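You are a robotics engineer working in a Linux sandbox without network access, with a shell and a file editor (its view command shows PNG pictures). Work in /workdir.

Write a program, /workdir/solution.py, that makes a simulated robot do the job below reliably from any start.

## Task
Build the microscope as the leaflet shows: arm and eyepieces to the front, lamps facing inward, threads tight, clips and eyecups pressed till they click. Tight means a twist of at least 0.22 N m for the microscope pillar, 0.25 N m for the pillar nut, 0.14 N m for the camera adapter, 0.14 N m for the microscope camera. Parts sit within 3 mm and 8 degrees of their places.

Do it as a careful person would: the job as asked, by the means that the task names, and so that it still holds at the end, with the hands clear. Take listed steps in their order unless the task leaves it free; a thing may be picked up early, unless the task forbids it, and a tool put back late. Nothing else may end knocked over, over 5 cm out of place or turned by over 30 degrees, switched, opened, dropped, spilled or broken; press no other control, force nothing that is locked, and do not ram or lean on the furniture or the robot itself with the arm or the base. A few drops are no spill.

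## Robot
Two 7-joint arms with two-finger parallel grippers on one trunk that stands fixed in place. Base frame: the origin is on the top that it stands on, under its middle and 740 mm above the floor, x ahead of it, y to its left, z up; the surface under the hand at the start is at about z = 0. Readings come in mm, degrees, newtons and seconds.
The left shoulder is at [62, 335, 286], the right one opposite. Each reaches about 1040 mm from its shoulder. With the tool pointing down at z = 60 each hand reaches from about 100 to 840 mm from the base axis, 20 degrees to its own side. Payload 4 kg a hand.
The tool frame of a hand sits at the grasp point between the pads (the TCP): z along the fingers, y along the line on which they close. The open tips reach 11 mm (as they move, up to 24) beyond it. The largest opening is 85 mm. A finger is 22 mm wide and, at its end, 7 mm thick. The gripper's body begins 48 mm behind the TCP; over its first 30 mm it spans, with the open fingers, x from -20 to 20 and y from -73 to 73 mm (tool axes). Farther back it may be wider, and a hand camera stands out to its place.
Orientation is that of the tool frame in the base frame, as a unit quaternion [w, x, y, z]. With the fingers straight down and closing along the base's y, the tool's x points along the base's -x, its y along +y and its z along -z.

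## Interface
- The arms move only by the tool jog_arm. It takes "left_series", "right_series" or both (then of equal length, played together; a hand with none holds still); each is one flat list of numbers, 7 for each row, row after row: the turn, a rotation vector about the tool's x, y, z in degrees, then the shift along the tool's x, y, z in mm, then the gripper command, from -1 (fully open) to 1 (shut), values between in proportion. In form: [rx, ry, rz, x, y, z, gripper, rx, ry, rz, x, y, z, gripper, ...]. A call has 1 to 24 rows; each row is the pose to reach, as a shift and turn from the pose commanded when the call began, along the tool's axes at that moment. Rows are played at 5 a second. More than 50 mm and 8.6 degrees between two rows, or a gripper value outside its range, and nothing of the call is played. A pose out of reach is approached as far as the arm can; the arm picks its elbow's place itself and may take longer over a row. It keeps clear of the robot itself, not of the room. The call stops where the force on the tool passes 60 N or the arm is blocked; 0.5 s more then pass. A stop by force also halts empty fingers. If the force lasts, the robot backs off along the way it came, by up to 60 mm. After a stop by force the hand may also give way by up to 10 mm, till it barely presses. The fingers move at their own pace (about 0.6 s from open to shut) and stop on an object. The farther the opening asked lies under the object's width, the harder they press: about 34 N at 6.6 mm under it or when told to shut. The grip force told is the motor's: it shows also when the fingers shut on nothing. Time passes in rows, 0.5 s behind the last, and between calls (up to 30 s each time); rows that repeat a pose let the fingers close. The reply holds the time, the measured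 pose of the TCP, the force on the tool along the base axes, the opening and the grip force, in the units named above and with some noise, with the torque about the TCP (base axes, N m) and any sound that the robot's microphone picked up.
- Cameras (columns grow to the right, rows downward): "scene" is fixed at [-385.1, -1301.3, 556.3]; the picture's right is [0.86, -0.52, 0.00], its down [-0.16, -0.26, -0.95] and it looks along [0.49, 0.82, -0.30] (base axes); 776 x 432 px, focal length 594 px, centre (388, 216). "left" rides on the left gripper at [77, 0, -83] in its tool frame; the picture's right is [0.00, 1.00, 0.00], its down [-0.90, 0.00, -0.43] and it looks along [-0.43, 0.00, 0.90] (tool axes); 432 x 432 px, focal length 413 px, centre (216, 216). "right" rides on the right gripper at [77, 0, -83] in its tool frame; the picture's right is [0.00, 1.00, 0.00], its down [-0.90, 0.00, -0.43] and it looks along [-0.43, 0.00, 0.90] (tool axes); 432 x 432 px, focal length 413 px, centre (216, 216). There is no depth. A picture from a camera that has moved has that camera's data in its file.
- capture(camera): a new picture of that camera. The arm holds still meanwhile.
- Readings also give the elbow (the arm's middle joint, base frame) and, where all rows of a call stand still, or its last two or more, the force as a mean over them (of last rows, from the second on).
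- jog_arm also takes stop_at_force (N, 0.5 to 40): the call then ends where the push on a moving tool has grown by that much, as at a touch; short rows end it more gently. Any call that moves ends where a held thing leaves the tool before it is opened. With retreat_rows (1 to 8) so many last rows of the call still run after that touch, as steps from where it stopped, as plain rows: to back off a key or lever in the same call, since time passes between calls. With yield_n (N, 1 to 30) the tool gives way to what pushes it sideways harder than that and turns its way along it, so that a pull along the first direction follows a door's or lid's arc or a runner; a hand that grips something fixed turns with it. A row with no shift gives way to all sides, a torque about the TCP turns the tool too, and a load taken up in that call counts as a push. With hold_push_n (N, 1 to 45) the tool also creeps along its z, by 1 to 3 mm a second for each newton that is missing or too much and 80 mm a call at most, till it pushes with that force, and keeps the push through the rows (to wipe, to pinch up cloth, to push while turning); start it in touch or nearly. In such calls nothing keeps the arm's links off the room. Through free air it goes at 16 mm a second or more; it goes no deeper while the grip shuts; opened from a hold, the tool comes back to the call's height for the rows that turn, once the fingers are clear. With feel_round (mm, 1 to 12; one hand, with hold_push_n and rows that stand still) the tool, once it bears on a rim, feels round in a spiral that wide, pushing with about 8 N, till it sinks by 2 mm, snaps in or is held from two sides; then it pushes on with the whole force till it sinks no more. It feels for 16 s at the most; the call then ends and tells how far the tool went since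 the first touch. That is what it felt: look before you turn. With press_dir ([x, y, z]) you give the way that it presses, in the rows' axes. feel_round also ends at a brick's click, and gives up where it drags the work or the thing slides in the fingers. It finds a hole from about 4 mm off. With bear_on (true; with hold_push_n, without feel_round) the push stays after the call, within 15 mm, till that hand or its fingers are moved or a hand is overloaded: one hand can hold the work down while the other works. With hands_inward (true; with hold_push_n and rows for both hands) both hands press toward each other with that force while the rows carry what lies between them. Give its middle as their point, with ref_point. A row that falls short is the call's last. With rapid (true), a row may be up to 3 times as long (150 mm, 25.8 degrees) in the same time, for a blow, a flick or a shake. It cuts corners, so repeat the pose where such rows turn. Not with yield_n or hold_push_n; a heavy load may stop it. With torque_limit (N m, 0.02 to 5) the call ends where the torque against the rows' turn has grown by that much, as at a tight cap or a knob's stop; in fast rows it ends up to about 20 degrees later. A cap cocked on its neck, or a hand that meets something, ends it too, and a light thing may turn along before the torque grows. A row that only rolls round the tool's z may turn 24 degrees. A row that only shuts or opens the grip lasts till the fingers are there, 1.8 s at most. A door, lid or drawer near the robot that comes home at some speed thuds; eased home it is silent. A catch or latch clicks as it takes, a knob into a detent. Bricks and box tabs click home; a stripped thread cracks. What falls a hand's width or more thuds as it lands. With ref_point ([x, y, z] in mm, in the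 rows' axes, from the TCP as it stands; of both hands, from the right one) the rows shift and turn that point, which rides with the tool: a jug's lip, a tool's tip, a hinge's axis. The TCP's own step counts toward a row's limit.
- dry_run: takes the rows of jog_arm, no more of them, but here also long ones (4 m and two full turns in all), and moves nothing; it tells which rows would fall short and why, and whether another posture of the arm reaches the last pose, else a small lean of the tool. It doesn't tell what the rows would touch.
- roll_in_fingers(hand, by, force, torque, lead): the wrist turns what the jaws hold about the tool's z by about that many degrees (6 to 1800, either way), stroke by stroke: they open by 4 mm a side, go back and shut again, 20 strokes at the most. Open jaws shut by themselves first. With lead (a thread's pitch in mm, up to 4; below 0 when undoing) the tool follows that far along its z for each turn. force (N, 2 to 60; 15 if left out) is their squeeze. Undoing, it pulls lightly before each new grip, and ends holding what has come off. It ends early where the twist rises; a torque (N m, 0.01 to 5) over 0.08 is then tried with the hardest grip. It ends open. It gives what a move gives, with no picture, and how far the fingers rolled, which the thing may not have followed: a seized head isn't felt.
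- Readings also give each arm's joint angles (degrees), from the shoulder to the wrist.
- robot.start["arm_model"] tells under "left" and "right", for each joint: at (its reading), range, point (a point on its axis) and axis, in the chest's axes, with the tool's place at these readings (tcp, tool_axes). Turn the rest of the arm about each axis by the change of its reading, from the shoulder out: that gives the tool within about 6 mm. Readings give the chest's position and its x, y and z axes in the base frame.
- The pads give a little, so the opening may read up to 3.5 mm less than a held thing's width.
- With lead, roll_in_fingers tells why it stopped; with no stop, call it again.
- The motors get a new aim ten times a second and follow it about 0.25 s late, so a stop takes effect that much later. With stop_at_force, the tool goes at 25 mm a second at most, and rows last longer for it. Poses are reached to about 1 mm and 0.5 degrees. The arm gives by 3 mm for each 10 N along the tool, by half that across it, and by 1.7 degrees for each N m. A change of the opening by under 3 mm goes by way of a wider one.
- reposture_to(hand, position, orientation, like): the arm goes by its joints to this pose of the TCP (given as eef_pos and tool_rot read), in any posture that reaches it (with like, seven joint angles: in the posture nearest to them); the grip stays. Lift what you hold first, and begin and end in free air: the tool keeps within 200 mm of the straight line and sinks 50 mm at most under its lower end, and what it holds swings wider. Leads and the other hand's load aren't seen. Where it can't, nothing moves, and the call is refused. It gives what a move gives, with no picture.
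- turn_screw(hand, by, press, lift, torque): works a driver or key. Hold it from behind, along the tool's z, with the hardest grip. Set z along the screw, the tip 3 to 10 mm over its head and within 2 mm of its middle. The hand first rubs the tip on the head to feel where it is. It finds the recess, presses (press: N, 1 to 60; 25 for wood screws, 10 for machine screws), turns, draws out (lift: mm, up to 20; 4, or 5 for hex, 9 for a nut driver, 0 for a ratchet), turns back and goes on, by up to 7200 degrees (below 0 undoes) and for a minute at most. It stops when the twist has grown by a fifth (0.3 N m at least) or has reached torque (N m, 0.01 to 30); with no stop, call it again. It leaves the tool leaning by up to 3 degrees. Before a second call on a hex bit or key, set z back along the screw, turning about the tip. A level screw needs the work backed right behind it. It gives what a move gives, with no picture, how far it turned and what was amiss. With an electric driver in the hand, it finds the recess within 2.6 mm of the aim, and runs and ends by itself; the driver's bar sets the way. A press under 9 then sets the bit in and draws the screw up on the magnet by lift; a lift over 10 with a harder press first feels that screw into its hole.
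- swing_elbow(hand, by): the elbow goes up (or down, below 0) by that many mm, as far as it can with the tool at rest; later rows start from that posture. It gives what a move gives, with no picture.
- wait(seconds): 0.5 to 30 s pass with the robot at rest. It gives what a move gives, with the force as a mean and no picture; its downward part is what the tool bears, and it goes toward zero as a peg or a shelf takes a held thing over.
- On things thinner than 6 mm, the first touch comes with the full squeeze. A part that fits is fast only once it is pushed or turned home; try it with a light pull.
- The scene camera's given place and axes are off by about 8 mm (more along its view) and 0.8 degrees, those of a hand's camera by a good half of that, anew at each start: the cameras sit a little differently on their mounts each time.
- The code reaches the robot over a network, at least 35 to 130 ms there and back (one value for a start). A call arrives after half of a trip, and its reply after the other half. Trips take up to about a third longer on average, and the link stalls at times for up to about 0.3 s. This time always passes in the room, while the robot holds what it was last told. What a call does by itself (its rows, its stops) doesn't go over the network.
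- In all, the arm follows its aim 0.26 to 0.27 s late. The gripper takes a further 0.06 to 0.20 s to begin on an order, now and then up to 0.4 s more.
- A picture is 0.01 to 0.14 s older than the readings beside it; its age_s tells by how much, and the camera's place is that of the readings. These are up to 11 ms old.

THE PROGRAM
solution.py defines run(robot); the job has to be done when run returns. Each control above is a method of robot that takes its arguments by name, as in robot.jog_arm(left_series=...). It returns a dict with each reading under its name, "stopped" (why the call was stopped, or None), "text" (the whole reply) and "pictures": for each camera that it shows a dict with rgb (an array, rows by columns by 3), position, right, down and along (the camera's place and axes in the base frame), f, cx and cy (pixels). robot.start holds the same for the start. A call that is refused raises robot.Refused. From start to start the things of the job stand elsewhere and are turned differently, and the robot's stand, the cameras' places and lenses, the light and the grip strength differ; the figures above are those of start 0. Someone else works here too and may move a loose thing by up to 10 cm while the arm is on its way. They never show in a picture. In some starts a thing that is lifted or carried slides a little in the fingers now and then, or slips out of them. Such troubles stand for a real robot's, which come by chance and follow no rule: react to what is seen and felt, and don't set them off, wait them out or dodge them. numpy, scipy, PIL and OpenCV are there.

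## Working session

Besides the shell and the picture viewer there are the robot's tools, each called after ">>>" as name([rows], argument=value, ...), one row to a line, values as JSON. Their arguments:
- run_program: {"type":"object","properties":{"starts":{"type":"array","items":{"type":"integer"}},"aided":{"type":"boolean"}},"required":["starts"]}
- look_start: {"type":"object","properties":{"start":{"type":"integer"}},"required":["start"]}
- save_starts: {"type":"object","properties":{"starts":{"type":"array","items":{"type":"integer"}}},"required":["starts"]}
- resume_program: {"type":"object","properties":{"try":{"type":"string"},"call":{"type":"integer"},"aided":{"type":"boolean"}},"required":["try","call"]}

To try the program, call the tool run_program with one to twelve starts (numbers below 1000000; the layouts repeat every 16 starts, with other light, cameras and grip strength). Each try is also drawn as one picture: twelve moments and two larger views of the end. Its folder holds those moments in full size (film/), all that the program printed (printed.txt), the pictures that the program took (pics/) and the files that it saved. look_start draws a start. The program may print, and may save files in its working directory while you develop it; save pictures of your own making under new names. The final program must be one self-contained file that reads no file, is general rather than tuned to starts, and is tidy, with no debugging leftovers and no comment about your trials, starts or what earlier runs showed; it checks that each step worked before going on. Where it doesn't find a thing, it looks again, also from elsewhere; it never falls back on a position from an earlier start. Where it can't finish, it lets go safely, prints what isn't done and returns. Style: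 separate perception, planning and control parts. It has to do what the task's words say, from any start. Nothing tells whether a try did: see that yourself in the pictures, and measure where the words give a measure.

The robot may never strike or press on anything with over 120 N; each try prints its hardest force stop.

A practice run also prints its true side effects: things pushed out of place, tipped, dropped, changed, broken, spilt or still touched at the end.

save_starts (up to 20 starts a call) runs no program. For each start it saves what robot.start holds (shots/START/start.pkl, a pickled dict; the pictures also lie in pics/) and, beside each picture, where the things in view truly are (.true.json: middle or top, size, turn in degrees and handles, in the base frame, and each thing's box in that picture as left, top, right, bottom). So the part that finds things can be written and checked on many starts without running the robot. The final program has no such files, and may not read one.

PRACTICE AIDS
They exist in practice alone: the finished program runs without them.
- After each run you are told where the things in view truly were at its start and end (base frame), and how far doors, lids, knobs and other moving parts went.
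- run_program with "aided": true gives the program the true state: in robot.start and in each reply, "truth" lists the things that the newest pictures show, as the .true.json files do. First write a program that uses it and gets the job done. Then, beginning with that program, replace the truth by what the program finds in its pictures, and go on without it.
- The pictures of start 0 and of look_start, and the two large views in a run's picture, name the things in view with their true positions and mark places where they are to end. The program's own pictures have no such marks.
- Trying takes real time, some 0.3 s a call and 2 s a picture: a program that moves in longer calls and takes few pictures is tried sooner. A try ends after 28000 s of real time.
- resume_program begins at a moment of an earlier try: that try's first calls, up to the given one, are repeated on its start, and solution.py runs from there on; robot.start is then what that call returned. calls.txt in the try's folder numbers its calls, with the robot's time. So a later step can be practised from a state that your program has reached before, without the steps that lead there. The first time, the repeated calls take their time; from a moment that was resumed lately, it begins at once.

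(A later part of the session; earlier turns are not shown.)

View /workdir/tmp/a.png

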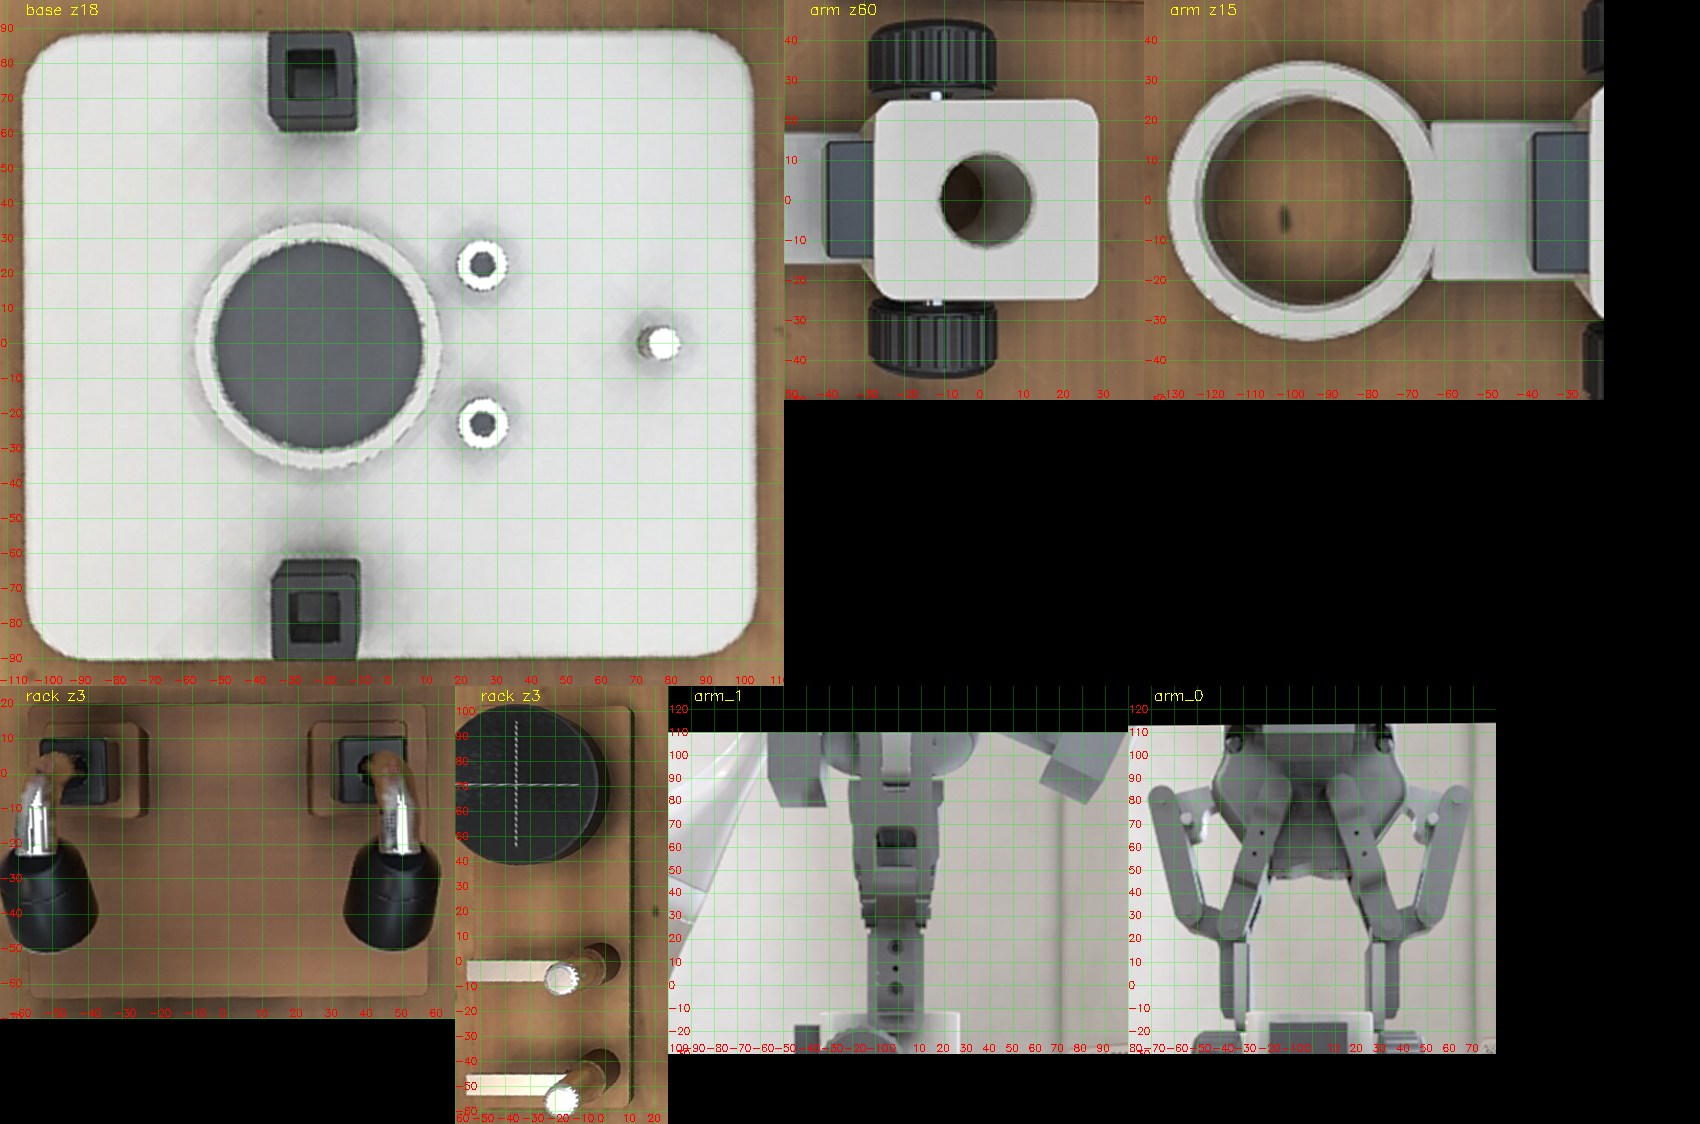

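```bash
mkdir -p /workdir/src; cd /workdir; cat > src/00_head.py <<'E'
"""Builds the stereo microscope of the leaflet with a two-armed robot.

The file has five parts: geometry, the models of the parts and of the hand,
perception, planning and control.  The job that ties them together comes last.
Lengths are in mm and angles in degrees; a pose is a 4 x 4 matrix.
"""
import itertools
from dataclasses import dataclass, field
from functools import cached_property, lru_cache

import cv2
import numpy as np
from scipy.optimize import least_squares
from scipy.spatial import cKDTree
from scipy.spatial.transform import Rotation

E
cat > src/10_geometry.py <<'E'

# ======================================================================
# Geometry
# ======================================================================

UP = np.array([0.0, 0.0, 1.0])


def shift(x=0.0, y=0.0, z=0.0):
    pose = np.eye(4)
    pose[:3, 3] = x, y, z
    return pose


def turn(axis, degrees):
    """The pose turned about the axis 'x', 'y' or 'z'."""
    i = 'xyz'.index(axis)
    j, k = (i + 1) % 3, (i + 2) % 3
    c, s = np.cos(np.radians(degrees)), np.sin(np.radians(degrees))
    pose = np.eye(4)
    pose[j, j], pose[j, k], pose[k, j], pose[k, k] = c, -s, s, c
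    return pose


def make_pose(rotation, position):
    pose = np.eye(4)
    pose[:3, :3], pose[:3, 3] = rotation, position
    return pose


def inverse(pose):
    return make_pose(pose[:3, :3].T, -pose[:3, :3].T @ pose[:3, 3])


def apply(pose, points):
    return np.asarray(points, float) @ pose[:3, :3].T + pose[:3, 3]


def from_twist(twist):
    """The pose for a shift (3 numbers) and a rotation vector (3 more)."""
    return make_pose(Rotation.from_rotvec(twist[3:6], degrees=True).as_matrix(), twist[:3])


def to_twist(pose):
    return np.r_[pose[:3, 3], Rotation.from_matrix(pose[:3, :3]).as_rotvec(degrees=True)]


def gap(a, b):
    """The distance and the angle between two poses."""
    twist = to_twist(inverse(a) @ b)
    return np.linalg.norm(twist[:3]), np.linalg.norm(twist[3:])


def between(a, b, share):
    return a @ from_twist(to_twist(inverse(a) @ b) * share)


def unit(vector):
    return vector / np.maximum(np.linalg.norm(vector, axis=-1, keepdims=True), 1e-9)


def heading(vector):
    return np.degrees(np.arctan2(vector[1], vector[0]))


def angle_between(a, b):
    return np.degrees(np.arccos(np.clip(unit(a) @ unit(b), -1, 1)))


def wrap(degrees):
    return (degrees + 180) % 360 - 180


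def lathe(profile, pose=np.eye(4), sides=36):
    """A round solid.  The profile lists (radius, z) points, from below over the
    outside to the top; a third entry gives the material from that point on."""
    angles = np.linspace(0, 2 * np.pi, sides, endpoint=False)
    rings = [np.c_[r * np.cos(angles), r * np.sin(angles), np.full(sides, z)] for r, z, *_ in profile]
    return apply(pose, rings), materials_along(profile)


def slab(length, width, corner, profile, pose=np.eye(4)):
    """A solid with the outline of a rounded rectangle.  The profile lists
    (inset, z) points as for lathe; an inset of None stands for the middle."""
    steps = 5 if corner > 2 else 1
    angles = np.radians([90 * (side + k / steps) for side in range(4) for k in range(steps + 1)])
    signs = np.repeat([[1, 1], [-1, 1], [-1, -1], [1, -1]], steps + 1, axis=0)
    rings = []
    for inset, z, *_ in profile:
        ring = np.zeros((len(angles), 2))
        if inset is not None:
            radius = max(corner - inset, 0.2)
            ring = signs * ([length / 2 - inset - radius, width / 2 - inset - radius])
            ring = ring + radius * np.c_[np.cos(angles), np.sin(angles)]
        rings.append(np.c_[ring, np.full(len(ring), z)])
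    return apply(pose, rings), materials_along(profile)


def block(xs, ys, zs, material, corner=0.2, bevel=0.0):
    """A box between the given bounds."""
    profile = [(None, zs[0], material), (0, zs[0]), (0, zs[1]), (None, zs[1])]
    if bevel:
        profile[1:3] = [(bevel, zs[0]), (0, zs[0] + bevel), (0, zs[1] - bevel), (bevel, zs[1])]
    return slab(xs[1] - xs[0], ys[1] - ys[0], corner, profile, shift(np.mean(xs), np.mean(ys)))


def rod(start, end, radius, material):
    """A cylinder between two points."""
    start, end = np.array(start, float), np.array(end, float)
    length = np.linalg.norm(end - start)
    rotation = Rotation.align_vectors([end - start], [UP])[0].as_matrix()
    profile = [(0, 0, material), (radius, 0), (radius, length), (0, length)]
    return lathe(profile, make_pose(rotation, start), 16)


def materials_along(profile):
    materials = []
    for point in profile[:-1]:
        materials.append(point[2] if len(point) > 2 else materials[-1])
    return materials


class Mesh:
    """The flat faces of some solids, with points along their edges."""

    def __init__(self, solids):
        quads, materials, ends, sides = [], [], [], []
        count = 0
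        for rings, ring_materials in solids:
            bands, n = len(rings) - 1, rings.shape[1]
            following = np.roll(rings, -1, axis=1)
            quads.append(np.stack([rings[:-1], following[:-1], following[1:], rings[1:]], 2).reshape(-1, 4, 3))
            materials.append(np.repeat(ring_materials, n))
            face = count + np.arange(bands * n).reshape(bands, n)
            closed = np.allclose(rings[0], rings[-1])
            below, above = (np.roll(face, 1, 0), face) if closed else (face[:-1], face[1:])
            rim = slice(0, -1) if closed else slice(1, -1)
            ends += [np.stack([rings[rim], following[rim]], 2).reshape(-1, 2, 3),
                     np.stack([rings[:-1], rings[1:]], 2).reshape(-1, 2, 3)]
            sides += [np.c_[below.ravel(), above.ravel()], np.c_[np.roll(face, 1, 1).ravel(), face.ravel()]]
            count += bands * n
        self.quads, self.materials = np.vstack(quads), np.concatenate(materials)
        cross = np.cross(self.quads[:, 2] - self.quads[:, 0], self.quads[:, 3] - self.quads[:, 1])
        self.normals, self.areas = unit(cross), np.linalg.norm(cross, axis=1) / 2
        self.centres = self.quads.mean(1)
        self.edge_ends, self.edge_faces = np.vstack(ends), np.vstack(sides)
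        corners = self.quads.reshape(-1, 3)
        self.low, self.high = corners.min(0), corners.max(0)
        self.middle = (self.low + self.high) / 2
        self.radius = np.linalg.norm(corners - self.middle, axis=1).max()

    @cached_property
    def edge_samples(self):
        """Points on the edges that can show: point, direction, length, both faces, whether it is a crease."""
        first, second = self.edge_faces.T
        bend = (self.normals[first] * self.normals[second]).sum(1)
        painted = self.materials[first] != self.materials[second]
        along = self.edge_ends[:, 1] - self.edge_ends[:, 0]
        length = np.linalg.norm(along, axis=1)
        counts = np.where(((bend < 0.9999) | painted) & (length > 0.5), np.ceil(length / 2.5), 0).astype(int)
        edge = np.repeat(np.arange(len(counts)), counts)
        share = (np.arange(len(edge)) - (np.cumsum(counts) - counts)[edge] + 0.5) / counts[edge]
        points = self.edge_ends[edge, 0] + along[edge] * share[:, None]
        crease = (bend < 0.5) | painted
        return points, unit(along[edge]), length[edge] / counts[edge], self.edge_faces[edge], crease[edge]

    def scatter(self, count, weights=1.0):
        """Points spread evenly over the faces, and the face of each."""
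        total = np.cumsum(self.areas * weights)
        index = np.arange(count)
        face = np.searchsorted(total, (index + 0.5) / count * total[-1])
        u, v = (index * 0.7548777 % 1)[:, None], (index * 0.5698403 % 1)[:, None]
        a, b, c, d = self.quads[face].transpose(1, 0, 2)
        near, far = np.linalg.norm(b - a, axis=1)[:, None], np.linalg.norm(c - d, axis=1)[:, None]
        v = v * (near + far) / (near + np.sqrt(near ** 2 + v * (far ** 2 - near ** 2)) + 1e-9)
        return (a + (b - a) * u) * (1 - v) + (d + (c - d) * u) * v, face

    @cached_property
    def cloud(self):
        """Points some 4 mm apart that stand for the solid in collision tests."""
        points = np.vstack([self.scatter(int(self.areas.sum() / 8))[0], self.edge_samples[0]])
        return points[np.unique(np.floor(points / 4).astype(int), axis=0, return_index=True)[1]]

E
cat > pm.py <<'E'
# parametric models for dimension fitting
exec(open('/workdir/src/00_head.py').read()); exec(open('/workdir/src/10_geometry.py').read())
DARK,WHITE,CHROME,BLUE,RED,BRASS,GREY,WOOD=range(8)
def base(H=18,b=2,cr=18,L=210,W=180,sx=75,sz=34,sr=5,bx=26,by=22,bz=27.5,br=7,bh=3.2,rx=-20,ro=35,ri=30,rz=21,fz=18.2,kx=-20,ky=72,kw=24,kh=13.5,kz=42):
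    s=[slab(L,W,cr,[(None,0,WHITE),(b,0),(0,b),(0,H-b),(b,H),(None,H)]),
       lathe([(sr,H,CHROME),(sr,sz-.7),(sr-.7,sz),(0,sz)],shift(sx),20),
       lathe([(ro,H,WHITE),(ro,rz),(ri,rz,GREY),(ri,fz),(0,fz)],shift(rx),48)]
    for g in (-1,1):
        s+=[lathe([(br,H,CHROME),(br,bz),(bh,bz),(bh,H),(0,H)],shift(bx,g*by),20),
            slab(kw,kw,1.5,[(0,H,DARK),(0,kz),((kw-kh)/2,kz),((kw-kh)/2,H+2),(None,H+2)],shift(kx,g*ky))]
    return s
def arm(x0=-28,x1=28,w=25,h=60,cr=5,bore=12,kx=-14,kz=36,kr=18,k0=27,k1=47,kb=3,s0=-40,sw=16,sz=56,nw=20,nz=15,rx=-95,ro=35,ri=27,rz=15):
    a=slab(x1-x0,2*w,cr,[(0,0,WHITE),(0,h)],shift((x0+x1)/2))[0]
    an=np.arctan2(a[0,:,1],a[0,:,0]); hole=lambda z:np.c_[bore*np.cos(an),bore*np.sin(an),np.full(len(an),z)]
    s=[block((x0,x1),(-w,w),(0,h),WHITE,cr),lathe([(bore,h+.05,WHITE),(bore-.01,h+.1,GREY),(0,h+.1)]),
       block((s0,x0),(-sw,sw),(nz,sz),DARK),block((rx+ro-6,x0),(-nw,nw),(0,nz-.1),WHITE),
       lathe([(ri,0,WHITE),(ro,0),(ro,rz),(ri,rz),(ri,0)],shift(rx),48)]
    for g in (-1,1): s.append(lathe([(0,k0,DARK),(kr,k0),(kr,k1-kb),(kr-kb,k1),(0,k1)],shift(kx,0,kz)@turn('x',g*90)))
    return s
def head(sr=20,z0=9,z1=51,x0=-29,x1=29,w=47,cr=6,b=2.5,px=9,pr=16,ph=11,pz=65,tx=-48,ty=30,tz=70,tr=15,ti=12,tl=24,an=45):
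    s=[lathe([(0,0,DARK),(sr,0),(sr,z0)]),block((x0,x1),(-w,w),(z0,z1),WHITE,cr,b),
       lathe([(pr,z1,DARK),(pr,pz),(ph,pz),(ph,z1+.5,GREY),(0,z1+.5)],shift(px))]
    for g in (-1,1): s.append(lathe([(tr,-50,WHITE),(tr,-tl,DARK),(tr,0),(ti,0),(ti,-tl),(0,-tl)],shift(tx,g*ty,tz)@turn('y',-an)))
    return s
def zoom(r0=23,z0=16,r1=26,z1=46,r2=29,z2=56,r3=29.6,z3=76,h=100,ri=21,d=10):
    return [lathe([(0,0,DARK),(r0,0),(r0,z0,WHITE),(r1,z0),(r1,z1),(r2,z1),(r2,z2,DARK),(r3,z2),(r3,z3),(r2,z3,WHITE),(r2,h),(ri,h),(ri,h-d,DARK),(0,h-d)],sides=48)]
def eyep(r0=11.3,z0=25,r1=15,z1=47,r2=12.5,h=52,rl=10):
    return [lathe([(0,0,CHROME),(r0,0),(r0,z0,DARK),(r1,z0),(r1,z1),(r2,z1),(r2,h),(rl,h,GREY),(0,h)])]
def cup(r0=15.5,z0=9,r1=18,h=17,ri=16.5,rh=10,zh=7):
    return [lathe([(13,0,DARK),(r0,0),(r0,z0),(r1,h),(ri,h),(rh,zh),(rh,zh-1),(13,zh-1),(13,0)])]
def adapter(r0=20,z0=19,r1=17,z1=23,z2=38,r2=12,h=44,ri=9):
    return [lathe([(0,0,CHROME),(r0,0),(r0,z0),(r1,z1),(r1,z2),(r2,z2),(r2,h),(ri,h,DARK),(ri,h-3),(0,h-3)])]
def camera(r0=17,z0=8,w=24,cr=5,h=45,b=.8,l=20):
    return [lathe([(0,0,DARK),(r0,0),(r0,z0)]),slab(2*w,2*w,cr,[(None,z0,RED),(0,z0),(0,h-b),(b,h),(w-l,h,GREY),(None,h)])]
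def sleeve(ro=17,ri=12,h=104): return [lathe([(ri,0,DARK),(ro,0),(ro,h),(ri,h),(ri,0)])]
def collar(ro=19,ri=12,h=20): return [lathe([(ri,0,BLUE),(ro,0),(ro,h),(ri,h),(ri,0)])]
def nut(r=19.7,z=16,r2=17,h=20): return [lathe([(0,0,DARK),(r,0),(r,z),(r2,h),(0,h)])]
def relay(r=10,h=26,ri=8): return [lathe([(0,0,BRASS),(r,0),(r,h),(ri,h,GREY),(0,h)])]
def disc(r=29,h=8): return [lathe([(0,0,DARK),(r,0),(r,h),(0,h)],sides=48)]
def pillar(r0=20.3,z0=12,r1=18,z1=15,r=11,z2=199,rs=5,h=211):
    return [lathe([(0,0,CHROME),(r0,0),(r0,z0),(r1,z1),(r,z1),(r,z2),(rs,z2),(rs,h-.7),(rs-.7,h),(0,h)])]
def clip(rp=2.5,z0=7.5,r=6,h=19,L=42,w=4.2,zb=8.3):
    return [lathe([(0,0,CHROME),(rp,0),(rp,z0),(r,z0),(r,h-1),(r-1,h),(0,h)],sides=20),block((-L,-4),(-w,w),(zb-.4,zb+.4),CHROME)]
def lamp(p=6,z0=22,w=8,z1=44,rn=3.6,z2=66,x3=5,z3=77,x4=15,z4=80,hx=29,hz=64,hr=9.5,hl=16,hl2=23,hr2=5,an=40):
    return [block((-p,p),(-p,p),(0,z0),DARK),block((-w,w),(-w,w),(z0,z1),DARK,1.2),rod((0,0,z1),(0,0,z2),rn,CHROME),rod((0,0,z2),(x3,0,z3),rn,CHROME),rod((x3,0,z3),(x4,0,z4),rn,CHROME),
        lathe([(0,0,DARK),(hr,0),(hr,hl),(hr2,hl2),(0,hl2)],shift(hx,0,hz)@turn('y',-an),24)]
E
cat > src/30_vision.py <<'E'

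# ======================================================================
# Perception
# ======================================================================

@dataclass
class Body:
    """A mesh at a pose."""
    mesh: Mesh
    pose: np.ndarray


class View:
    """A picture, the pose of its camera (x right, y down, z along) and the robot's own parts in sight."""

    def __init__(self, picture, mount_error=np.eye(4), own_parts=()):
        axes = np.c_[picture['right'], picture['down'], picture['along']]
        self.told = make_pose(Rotation.from_matrix(axes).as_matrix(), picture['position'])
        self.pose = self.told @ mount_error
        self.rgb = picture['rgb']
        self.focal = picture['f']
        self.centre = np.array([picture['cx'], picture['cy']]) - 0.5
        self.size = np.array(self.rgb.shape[1::-1])
        self.own_parts = list(own_parts)

    @property
    def eye(self):
        return self.pose[:3, 3]

    def project(self, points):
        """The pixels of some points, and their depths."""
        local = (points - self.eye) @ self.pose[:3, :3]
        depth = local[..., 2]
        return self.centre + self.focal * local[..., :2] / np.maximum(depth, 1)[..., None], depth

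    def rays(self, pixels):
        flat = (np.asarray(pixels) - self.centre) / self.focal
        return flat @ self.pose[:3, :2].T + self.pose[:3, 2]

    def on_plane(self, pixels, z=0.0):
        rays = self.rays(pixels)
        return self.eye + rays * (z - self.eye[2]) / np.minimum(rays[..., 2:], -0.05)

    def inside(self, pixels, margin=2):
        return ((pixels > margin) & (pixels < self.size - 1 - margin)).all(-1)

    def hidden(self, points, bodies, slack=1.0):
        """Which points lie behind one of the bodies."""
        pixels, depths = self.project(points)
        result = np.zeros(len(points), bool)
        if not len(points):
            return result
        for body in bodies:
            eye = apply(inverse(body.pose), self.eye)
            mesh = body.mesh
            facing = ((eye - mesh.centres) * mesh.normals).sum(1) > 0
            corners, corner_depths = self.project(apply(body.pose, mesh.quads[facing]))
            low, high = corners.min(1), corners.max(1)
            near = np.flatnonzero((corner_depths.min(1) > 5) & (low < pixels.max(0)).all(1)
                                  & (high > pixels.min(0)).all(1))
            u, v = pixels[:, :1], pixels[:, 1:]
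            point, face = np.nonzero((u > low[near, 0]) & (u < high[near, 0]) & (v > low[near, 1]) & (v < high[near, 1]))
            face = near[face]
            side = np.roll(corners[face], -1, 1) - corners[face]
            offset = pixels[point, None] - corners[face]
            within = (side[..., 0] * offset[..., 1] - side[..., 1] * offset[..., 0] <= 1e-9).all(1)
            local = apply(inverse(body.pose), points[point])
            normals = mesh.normals[facing][face]
            behind = ((mesh.centres[facing][face] - local) * normals).sum(1)
            slant = (unit(eye - local) * normals).sum(1)
            result[point[within & (behind > slack * slant + 0.02)]] = True
        return result

    @cached_property
    def smooth(self):
        return cv2.GaussianBlur(self.rgb.astype(np.float32), (0, 0), 0.6)


def sample(image, pixels):
    pixels = pixels.astype(np.float32)
    return cv2.remap(image, pixels[..., 0], pixels[..., 1], cv2.INTER_LINEAR, borderMode=cv2.BORDER_REPLICATE)


class Outline:
    """The edges that a body shows in a view, and the edges of the picture across each of them."""

    STEP = 0.5

    def __init__(self, body, view, others=(), reach=6.0, most=500):
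        mesh = body.mesh
        points, directions, lengths, faces, crease = mesh.edge_samples
        eye = apply(inverse(body.pose), view.eye)
        facing = (((eye - mesh.centres) * mesh.normals).sum(1) > 0)[faces]
        rim = facing[:, 0] != facing[:, 1]
        index = np.flatnonzero(rim | (crease & facing.all(1)))
        pixels, depths = view.project(apply(body.pose, points[index]))
        self.total = lengths[index].sum()
        index = index[view.inside(pixels, 4) & (depths > 20)]
        index = index[np.unique(np.linspace(0, len(index) - 1, min(len(index), 2 * most)).astype(int))]
        index = index[~view.hidden(apply(body.pose, points[index]), [body])]
        self.unblocked = ~view.hidden(apply(body.pose, points[index]), list(others) + view.own_parts, 0.3)
        self.index = index = index[self.unblocked]
        self.view = view
        self.points = apply(body.pose, points[index])
        self.pixels, self.depths = view.project(self.points)
        tangent = view.project(apply(body.pose, points[index] + 0.1 * directions[index]))[0] - self.pixels
        size = np.linalg.norm(tangent, axis=1) * 10 * lengths[index]
        tangent = unit(tangent)
        inner = np.where(facing[index, 0], faces[index, 0], faces[index, 1])
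        outer = faces[index].sum(1) - inner
        inward = mesh.centres[inner] - points[index]
        inward = inward - directions[index] * (inward * directions[index]).sum(1, keepdims=True)
        inward = view.project(apply(body.pose, points[index] + 0.1 * unit(inward)))[0] - self.pixels
        normals = tangent[:, ::-1] * [1, -1]
        self.normals = normals * np.where((normals * inward).sum(1) > 0, -1, 1)[:, None]
        self.rim = rim[index]
        self.inner, self.outer = mesh.materials[inner], np.where(self.rim, WOOD, mesh.materials[outer])
        plain = ~self.rim & (self.inner == self.outer)
        self.weights = np.minimum(size, 5) * np.where(plain, 0.35, 1.0)
        self.offsets = np.arange(-np.ceil(reach), np.ceil(reach) + 0.01, self.STEP)
        if len(index):
            self.find_edges(tangent)

    def find_edges(self, tangent):
        """Notes the strength and the exact place of each edge on the lines across the outline."""
        span = np.r_[self.offsets[0] - 2 * self.STEP, self.offsets[0] - self.STEP, self.offsets,
                     self.offsets[-1] + self.STEP, self.offsets[-1] + 2 * self.STEP]
        line = self.pixels[:, None] + span[:, None] * self.normals[:, None]
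        colours = sum(sample(self.view.smooth, line + k * tangent[:, None]) for k in (-1.2, 0, 1.2)) / 3
        slope = (colours[:, 2:] - colours[:, :-2]) / (2 * self.STEP)
        steep = np.linalg.norm(slope, axis=2)
        left, middle, right = steep[:, :-2], steep[:, 1:-1], steep[:, 2:]
        peak = (middle >= left) & (middle > right)
        self.places = self.offsets + self.STEP * peak * (left - right) / np.minimum(2 * (left + right - 2 * middle), -1e-6)
        expected = unit(TINTS[self.outer] - TINTS[self.inner])
        expected[(self.inner == CHROME) | (self.outer == CHROME)] = 0
        agreement = (slope[:, 1:-1] * expected[:, None]).sum(2) / (middle + 1e-6)
        self.strengths = peak * middle ** 2 / (middle ** 2 + 100) * np.where(agreement < -0.2, 0.2, 1.0)
        self.strengths *= (0.6 + 0.4 * middle / (middle.max(1, keepdims=True) + 1e-6))

    def jacobian(self, pivot):
        """How far each point moves across its edge for a twist about the pivot."""
        axes = self.view.pose[:3, :3]
        flat = (self.pixels - self.view.centre) / self.view.focal
        pull = np.c_[self.normals, -(self.normals * flat).sum(1)] @ axes.T * (self.view.focal / self.depths)[:, None]
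        return np.c_[pull @ pivot[:3, :3], np.radians(np.cross(self.points - pivot[:3, 3], pull)) @ pivot[:3, :3]]

    def nearest(self, expected, width):
        """The edge that best fits each expected offset, and how well."""
        fitness = self.strengths * np.exp(-0.5 * ((self.places - expected[:, None]) / width) ** 2)
        best = fitness.argmax(1)
        rows = np.arange(len(best))
        return self.places[rows, best], fitness[rows, best]

    def landscape(self, width):
        """How well an edge fits at each offset."""
        result = self.strengths.copy()
        for k in range(1, min(int(2.5 * width / self.STEP) + 1, result.shape[1])):
            fade = np.exp(-0.5 * (k * self.STEP / width) ** 2)
            result[:, k:] = np.maximum(result[:, k:], self.strengths[:, :-k] * fade)
            result[:, :-k] = np.maximum(result[:, :-k], self.strengths[:, k:] * fade)
        return result


@dataclass
class Fit:
    pose: np.ndarray
    support: float      # the share of the outline that lies on edges of the pictures
    length: float       # the length of that outline in pixels


def fit_pose(body, views, spread, others=(), pivot=None, search=True):
    """Moves a body till its outline lies on the edges in the views.  The spread
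    tells how far it may be off along and about the axes of the pivot."""
    pivot = shift(*apply(body.pose, body.mesh.middle * [1, 1, 0])) if pivot is None else pivot
    spread = np.maximum(np.array(spread, float), 1e-3)
    twist = np.zeros(6)
    pose, support, length = body.pose, 0.0, 0.0
    for stage in range(0 if search else 1, 3):
        reach = 4.0
        if stage == 0:
            arm = np.linalg.norm(apply(pose, body.mesh.middle) - pivot[:3, 3]) + body.mesh.radius
            scale = max(view.focal / np.linalg.norm(view.eye - apply(pose, body.mesh.middle)) for view in views)
            reach = np.clip(2.2 * scale * np.hypot(spread[:3].max(), np.radians(spread[3:].max()) * arm), 4, 45)
        outlines = [Outline(Body(body.mesh, pose), view, others, reach) for view in views]
        outlines = [outline for outline in outlines if len(outline.index)]
        if sum(len(outline.index) for outline in outlines) < 12:
            return Fit(body.pose, 0.0, 0.0)
        jacobian = np.vstack([outline.jacobian(pivot) for outline in outlines])
        weights = np.concatenate([outline.weights for outline in outlines])
        step = search_twist(outlines, jacobian, weights, spread, reach) if stage == 0 else np.zeros(6)
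        cuts = np.cumsum([len(outline.index) for outline in outlines])[:-1]
        for width in ((2.0, 1.5, 1.2), (1.5, 1.2, 1.0, 1.0), (1.0, 1.0, 1.0))[stage]:
            found = [outline.nearest(expected, width) for outline, expected in zip(outlines, np.split(jacobian @ step, cuts))]
            places, fitness = np.concatenate(found, axis=1)
            weighted = jacobian * (weights * fitness / 12)[:, None]
            step = np.linalg.solve(weighted.T @ jacobian + np.diag(spread ** -2), weighted.T @ places - twist / spread ** 2)
        twist = twist + step
        pose = pivot @ from_twist(twist) @ inverse(pivot) @ body.pose
        length = weights.sum()
        support = (weights * fitness).sum() / length
    return Fit(pose, support, length)


def search_twist(outlines, jacobian, weights, spread, reach):
    """Tries many twists, first widely and then round the best ones."""
    random = np.random.default_rng(0)
    keep = np.unique(np.linspace(0, len(weights) - 1, 300).astype(int))
    best = np.zeros((1, 6))
    for share, width, count in ((1.1, max(reach / 10, 1.2), 2500), (0.25, max(reach / 20, 1.0), 60), (0.08, 1.0, 40)):
        landscape = np.vstack([outline.landscape(width) for outline in outlines])[keep]
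        landscape = np.pad(landscape, ((0, 0), (1, 1)))
        tried = np.vstack([best, (best[:, None] + random.normal(size=(len(best), count, 6)) * spread * share).reshape(-1, 6)])
        cells = np.rint(tried @ jacobian[keep].T / Outline.STEP).astype(int) + landscape.shape[1] // 2
        scores = landscape[np.arange(len(keep)), np.clip(cells, 0, landscape.shape[1] - 1)] @ weights[keep]
        scores = scores / weights[keep].sum() - 0.005 * ((tried / spread) ** 2).sum(1)
        best = tried[np.argsort(-scores)[:20]]
    return best[0]

E
cat > dims.py <<'E'
import pickle,inspect,sys
from pm import *
TINTS=np.array([[45,45,48],[205,203,200],[160,160,160],[25,70,170],[185,25,22],[170,130,30],[80,82,90],[150,108,68]],float)
exec(open('/workdir/src/30_vision.py').read())
np.set_printoptions(precision=2,suppress=True,linewidth=150)
X2={'left':from_twist([-2.5,-3.8,1.2,.05,-.51,-.22]),'right':from_twist([-.2,-.75,10.7,.17,-.06,-.12])}
def fingers(T,w):
    tip=np.interp(w,[0,15,42,65,85],[23.9,24.3,22.3,17.9,10.9]); s=[]
    for g in (-1,1):
        s+=[block((-11,11),sorted((g*w/2,g*(w/2+7))),(tip-40,tip),DARK),block((-12,12),sorted((g*(w/2+7),g*(w/2+15))),(tip-55,tip-7),DARK),block((-19,19),sorted((g*(w/2-8 if w>50 else w/2),g*(w/2+35))),(tip-80,tip-42),DARK)]
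    return Body(Mesh(s),T)
def load(run):
    S={s['name']:s for s in pickle.load(open(run+'/shots.pkl','rb'))}
    for s in S.values():
        if s['cam'] in X2: s['v']=View(s['pic'],X2[s['cam']],[fingers(make_pose(*s['pose'][::-1]),85)])
    return S
def draw(body,v,others=(),size=340):
    o=Outline(body,v,others); 
    if not len(o.index): return np.zeros((size,size,3),np.uint8)
    c=(o.pixels.min(0)+o.pixels.max(0))/2; r=np.ptp(o.pixels,axis=0).max()/2+8; k=size/2/r
    im=cv2.warpAffine(v.rgb[...,::-1].copy(),np.array([[k,0,size/2-k*c[0]],[0,k,size/2-k*c[1]]]),(size,size),flags=cv2.INTER_CUBIC)
    im=(255*(im/255)**.75).astype(np.uint8)
    pl,f=o.nearest(np.zeros(len(o.index)),1.0)
    for p,ff in zip((o.pixels-c)*k+size/2,f): cv2.circle(im,(int(p[0]*16),int(p[1]*16)),14,(0,255,0) if ff>.3 else (0,0,255),-1,cv2.LINE_AA,4)
    return im
def fitdims(fn,groups,free,init={},sig=1.5):
    """groups: list of [pose, views, spread, others]"""
    P={k:v.default for k,v in inspect.signature(fn).parameters.items()}; P.update(init); P0=dict(P)
    for it in range(7):
        m=Mesh(fn(**P)); 
        for g in groups:
            f=fit_pose(Body(m,g[0]),g[1],g[2],g[3],search=it==0); g[0]=f.pose
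        if not free: break
        D=[]
        for k in free:
            m2=Mesh(fn(**{**P,k:P[k]+1e-3}))
            pts,_,_,_,_=m.edge_samples
            _,idx=cKDTree(m2.edge_samples[0]).query(pts); d=(m2.edge_samples[0][idx]-pts)/1e-3; d[np.linalg.norm(d,axis=1)>3]=0; D.append(d)
        n=len(free); N=n+6*len(groups); H=np.zeros((N,N)); b=np.zeros(N)
        for gi,g in enumerate(groups):
            for v in g[1]:
                o=Outline(Body(m,g[0]),v,g[3],8)
                if not len(o.index): continue
                J6=o.jacobian(g[0]); J=np.zeros((len(J6),N)); J[:,n+6*gi:n+6*gi+6]=J6
                for k in range(n): J[:,k]=(J6[:,:3]*D[k][o.index]).sum(1)
                pl,f=o.nearest(np.zeros(len(J)),[3,2.5,2,1.5,1.2,1,1][it]); w=o.weights*f/12
                H+=(J*w[:,None]).T@J; b+=(J*w[:,None]).T@pl
            H[n+6*gi:n+6*gi+6,n+6*gi:n+6*gi+6]+=np.diag(np.maximum(g[2],1e-3)**-2.)
        H[:n,:n]+=np.eye(n)/sig**2; b[:n]-=np.array([P[k]-P0[k] for k in free])/sig**2
        x=np.linalg.solve(H,b); sd=np.sqrt(np.diag(np.linalg.inv(H)))
        for i,k in enumerate(free): P[k]+=x[i]
        for gi,g in enumerate(groups): g[0]=g[0]@from_twist(x[n+6*gi:n+6*gi+6])
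    print(fn.__name__,' '.join(f'{k}={P[k]:.1f}'+('?' if sd[i]>.5 else '') for i,k in enumerate(free)),'| pos',groups[0][0][:3,3],round(heading(groups[0][0][:3,0]),1),'sup',round(f.support if isinstance(f,Fit) else 0,2))
    m=Mesh(fn(**P)); return [draw(Body(m,g[0]),v,g[3]) for g in groups for v in g[1]]
def sheet(ims,out,cols=5):
    ims=list(ims)
    while len(ims)%cols: ims.append(ims[0]*0)
    cv2.imwrite(out,np.vstack([np.hstack(ims[i:i+cols]) for i in range(0,len(ims),cols)]))
A=load('/workdir/runs/008_start2'); B=load('/workdir/runs/009_start2')
UPR=[2,2,0,0,0,2]
def tab(x,y,yaw,names,z=0,spread=UPR,t=np.eye(4)): return [shift(x,y,z)@turn('z',yaw)@t,[A[n]['v'] for n in names.split()],spread,[]]
def held(x,y,yaw,n,w,z=0):
    s=B[n]; T=make_pose(*s['other'][::-1]); return [T@inverse(make_pose(*s['grasp'][::-1]))@shift(x,y,z)@turn('z',yaw),[s['v']],[1.5,1.5,1.5,2,2,2],[fingers(T,w)]]
def allp(fn,skip=''): return [k for k in inspect.signature(fn).parameters if k not in skip.split()]
if __name__=='__main__':
    ims=[]
    ims+=fitdims(base,[tab(341,-9,1,'base_top base_a base_b base_c')],allp(base,'kz'))
    ims+=fitdims(arm,[tab(447,151,0,'arm_top arm_a lamp_b'),held(447,151,0,'arm_0',50),held(447,151,0,'arm_1',50),held(447,151,0,'arm_u',50)],allp(arm,'h'))
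    ims+=fitdims(head,[tab(329,-188,187,'head_a head_b')]+[held(329,-188,187,'head_'+k,32) for k in '01u'],allp(head,''))
    sheet(ims,'tmp/a.png')
E
time python3 dims.py
```

```text
base H=21.0 b=2.7 cr=18.1 L=208.5 W=179.0 sx=74.8 sz=34.8 sr=4.2 bx=26.0 by=21.9 bz=28.0 br=6.9 bh=2.9 rx=-19.9 ro=34.7 ri=29.5 rz=22.7 fz=22.5 kx=-20.0 ky=72.1 kw=23.1 kh=13.2? | pos [340.02  -9.35   0.  ] 1.4 sup 0
arm x0=-27.9 x1=28.0 w=25.0 cr=6.0? bore=11.5 kx=-10.8 kz=35.5 kr=16.9 k0=26.3 k1=46.8 kb=3.0 s0=-39.8 sw=14.8 sz=55.4 nw=19.6 nz=15.8 rx=-94.8 ro=34.9 ri=26.5 rz=15.4 | pos [447.44 151.14   0.  ] 0.1 sup 0
head sr=19.8 z0=10.8 z1=50.7 x0=-28.1 x1=27.9 w=46.7 cr=6.1? b=4.2 px=9.0 pr=16.1 ph=10.7 pz=64.6 tx=-49.1 ty=31.1 tz=69.8 tr=15.5 ti=12.1 tl=23.8 an=45.2 | pos [ 325.65 -189.28    0.  ] -173.3 sup 0
real	0m9.574s
user	0m11.170s
sys	0m1.322s
```

View /workdir/tmp/a.png

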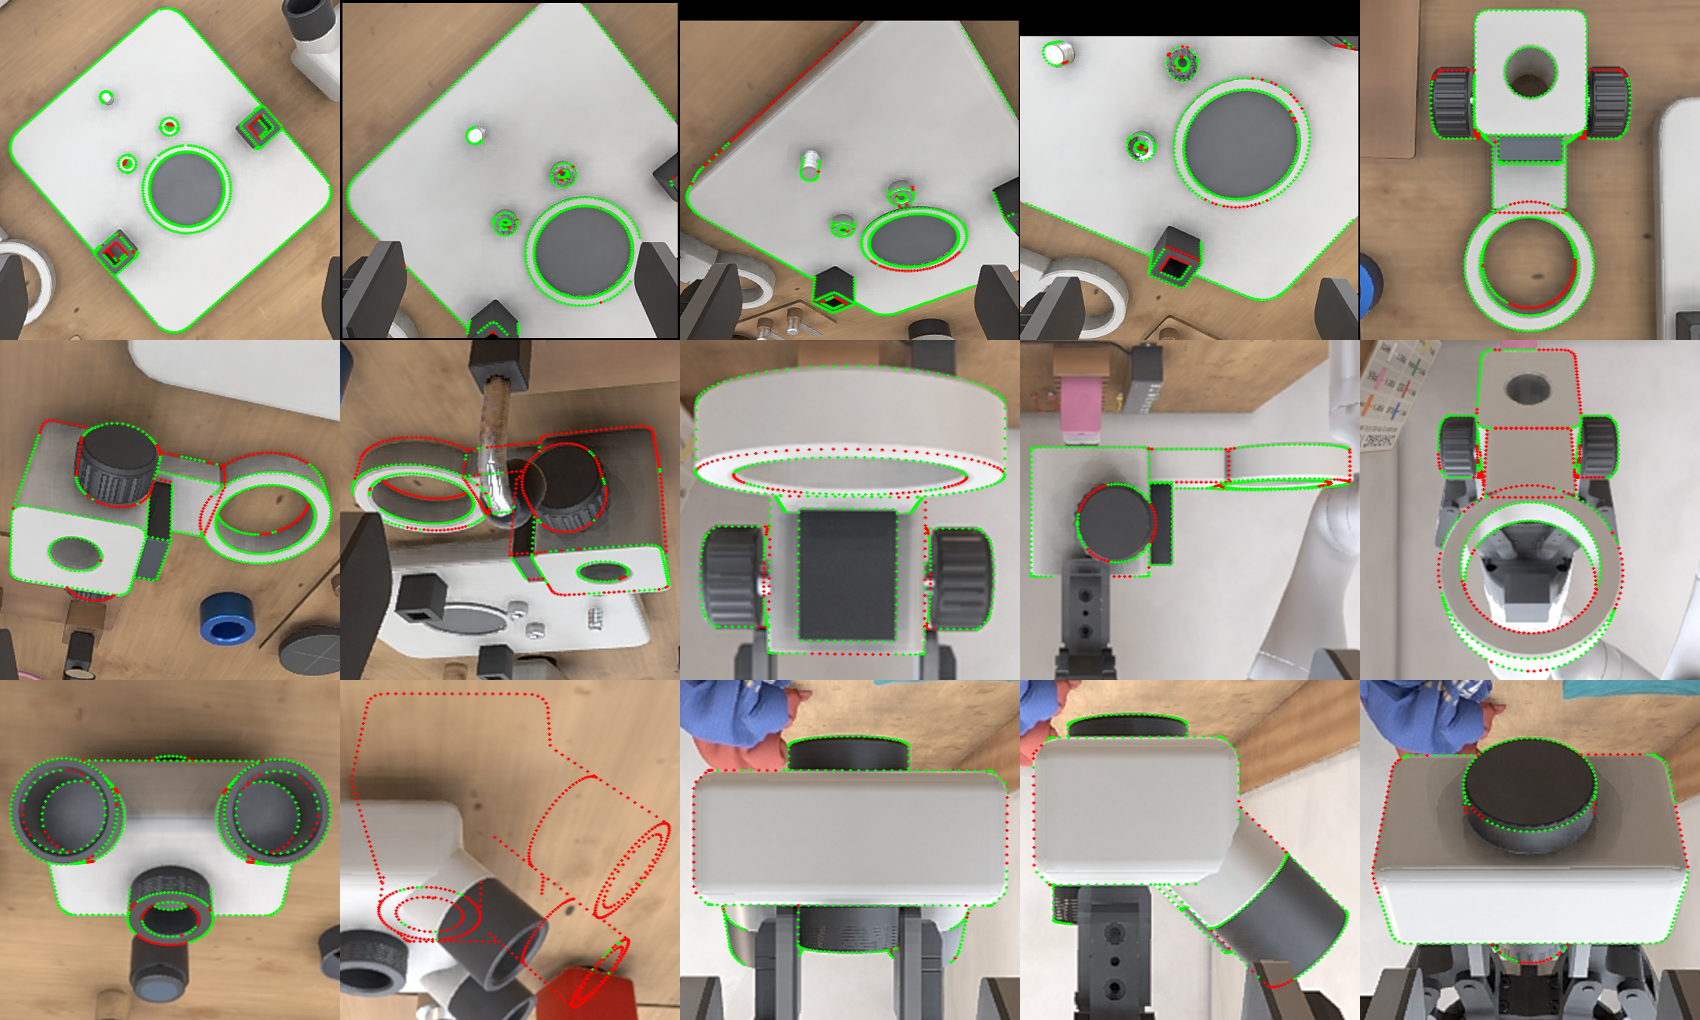

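```bash
cd /workdir; cat > d2.py <<'E'
from dims import *
ims=[]
fitdims(base,[tab(341,-9,1,'base_top base_a base_b base_c')],allp(base,'kz L W H'),dict(H=20,b=3,rz=23,fz=20.2,bz=28,sz=35))
fitdims(head,[tab(326,-189,187,'head_a'),tab(301,-240,186,'head_b')]+[held(326,-189,187,'head_'+k,32) for k in '01u'],allp(head,''),dict(z0=11,x0=-28,x1=28,b=3.5,ty=31,tr=15.5))
ims+=fitdims(zoom,[tab(148,75,0,'zoom'),held(148,75,0,'zoom_0',58),held(148,75,0,'zoom_u',58)],allp(zoom,'h'))[:2]
ims+=fitdims(eyep,[tab(245,-193,0,'eyep'),held(245,-193,0,'eyep_0',30),held(245,-193,0,'eyep_u',30)],allp(eyep,'h'))[:2]
ims+=fitdims(cup,[tab(229,-307,0,'cup adapter')],allp(cup,'h'))
ims+=fitdims(adapter,[tab(326,-341,0,'adapter camera'),held(326,-341,0,'adapter_0',40)],allp(adapter,'h'))[::2]
ims+=fitdims(camera,[tab(411,-361,-109,'camera adapter'),held(411,-361,-109,'camera_0',48),held(411,-361,-109,'camera_u',48)],allp(camera,'h'))[:1]
ims+=fitdims(sleeve,[held(484,-243,0,'sleeve_0',34),held(484,-243,0,'sleeve_u',34)],allp(sleeve,'h'))[1:]
ims+=fitdims(collar,[tab(340,253,0,'collar clip_b clip_a')],allp(collar,''))[:1]
ims+=fitdims(nut,[tab(174,237,0,'clip_b clip_a')],allp(nut,'h'))[:1]
ims+=fitdims(relay,[tab(42,-217,0,'relay')],allp(relay,'h'))[:1]
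ims+=fitdims(disc,[tab(265,267,0,'collar clip_b clip_a',12)],allp(disc,''))[1:2]
ims+=fitdims(pillar,[tab(631,204,0,'pillar_top pillar_foot')],allp(pillar,'h'))
ims+=fitdims(clip,[tab(279,197,-5,'clip_b clip_a collar',7),held(279,197,-5,'clip_0',12,7),held(279,197,-5,'clip_1',12,7)],allp(clip,'h'))[:1]
g=[tab(435,278,-92,'lamp_top lamp_a lamp_b',3,[2,2,.3,1,1,1],turn('y',3)),tab(505,276,-92,'lamp_top lamp_a lamp_b',3,[2,2,.3,1,1,1],turn('y',3)),held(435,278,-92,'lamp_0',16,3),held(435,278,-92,'lamp_1',16,3)]
ims+=fitdims(lamp,g,allp(lamp,''))[3:6]; print(to_twist(turn('z',92)@g[0][0]))
sheet(ims,'tmp/a.png')
E
time python3 d2.py
```

```text
base b=2.6 cr=18.9 sx=75.2 sz=34.6 sr=4.3 bx=26.2 by=21.9 bz=27.8 br=6.9 bh=2.9 rx=-19.7 ro=34.7 ri=29.4 rz=22.6 fz=22.4 kx=-19.7 ky=72.1 kw=23.0 kh=13.1? | pos [339.67  -9.12   0.  ] 1.4 sup 0
head sr=19.8 z0=10.9 z1=50.8 x0=-28.0 x1=27.8 w=46.7 cr=6.2? b=4.0 px=9.0 pr=16.0 ph=10.8 pz=64.8 tx=-49.0 ty=31.2 tz=69.6 tr=15.5 ti=12.1 tl=23.6 an=45.1 | pos [ 325.66 -189.28   -0.  ] -173.3 sup 0
zoom r0=22.7 z0=18.5 r1=26.0 z1=47.9 r2=29.0 z2=56.2 r3=29.2 z3=75.9 ri=20.9 d=10.0? | pos [147.5   74.81  -0.  ] 0.4 sup 0
eyep r0=11.1 z0=24.5 r1=14.9 z1=46.6 r2=12.7 rl=11.6 | pos [ 244.63 -193.22   -0.  ] -1.8 sup 0
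cup r0=16.8 z0=9.0? r1=19.1 ri=19.0 rh=11.0 zh=4.4 | pos [ 227.63 -306.36    0.  ] 0.8 sup 0
adapter r0=20.0 z0=19.3? r1=17.1 z1=22.9? z2=37.9 r2=11.7 ri=8.9 | pos [ 325.13 -340.04    0.  ] -2.3 sup 0
camera r0=16.7 z0=7.6 w=23.6 cr=5.1 b=0.8 l=19.8 | pos [ 409.84 -360.44    0.  ] -108.3 sup 0
sleeve ro=17.0 ri=11.4 | pos [382.13   1.01 237.38] -9.6 sup 0
collar ro=18.8 ri=12.3 h=20.5 | pos [339.54 252.35   0.  ] 2.8 sup 0
nut r=18.8 z=17.4? r2=15.7 | pos [172.11 237.58   0.  ] 0.6 sup 0
relay r=9.8 ri=7.3 | pos [  41.94 -217.3    -0.  ] -0.0 sup 0
disc r=28.7 h=8.4 | pos [264.63 266.54  12.  ] -0.6 sup 0
pillar r0=18.8 z0=11.8? r1=18.0 z1=17.0 r=10.8 z2=198.9? rs=4.9 | pos [631.56 204.52   0.  ] 3.0 sup 0
clip rp=2.4 z0=7.2 r=6.1 L=41.8 w=3.6 zb=9.4 | pos [278.92 197.18   7.  ] -5.2 sup 0
lamp p=6.0 z0=22.4 w=7.8 z1=44.6 rn=3.9 z2=65.7 x3=5.1 z3=77.0 x4=16.5 z4=79.0 hx=30.2 hz=65.4 hr=8.8 hl=14.5 hl2=20.7? hr2=4.8? an=43.0? | pos [435.23 278.65   4.  ] -92.3 sup 0
[-293.67  425.24    4.     -0.34    2.63   -0.33]
real	0m11.812s
user	0m14.974s
sys	0m0.684s
```

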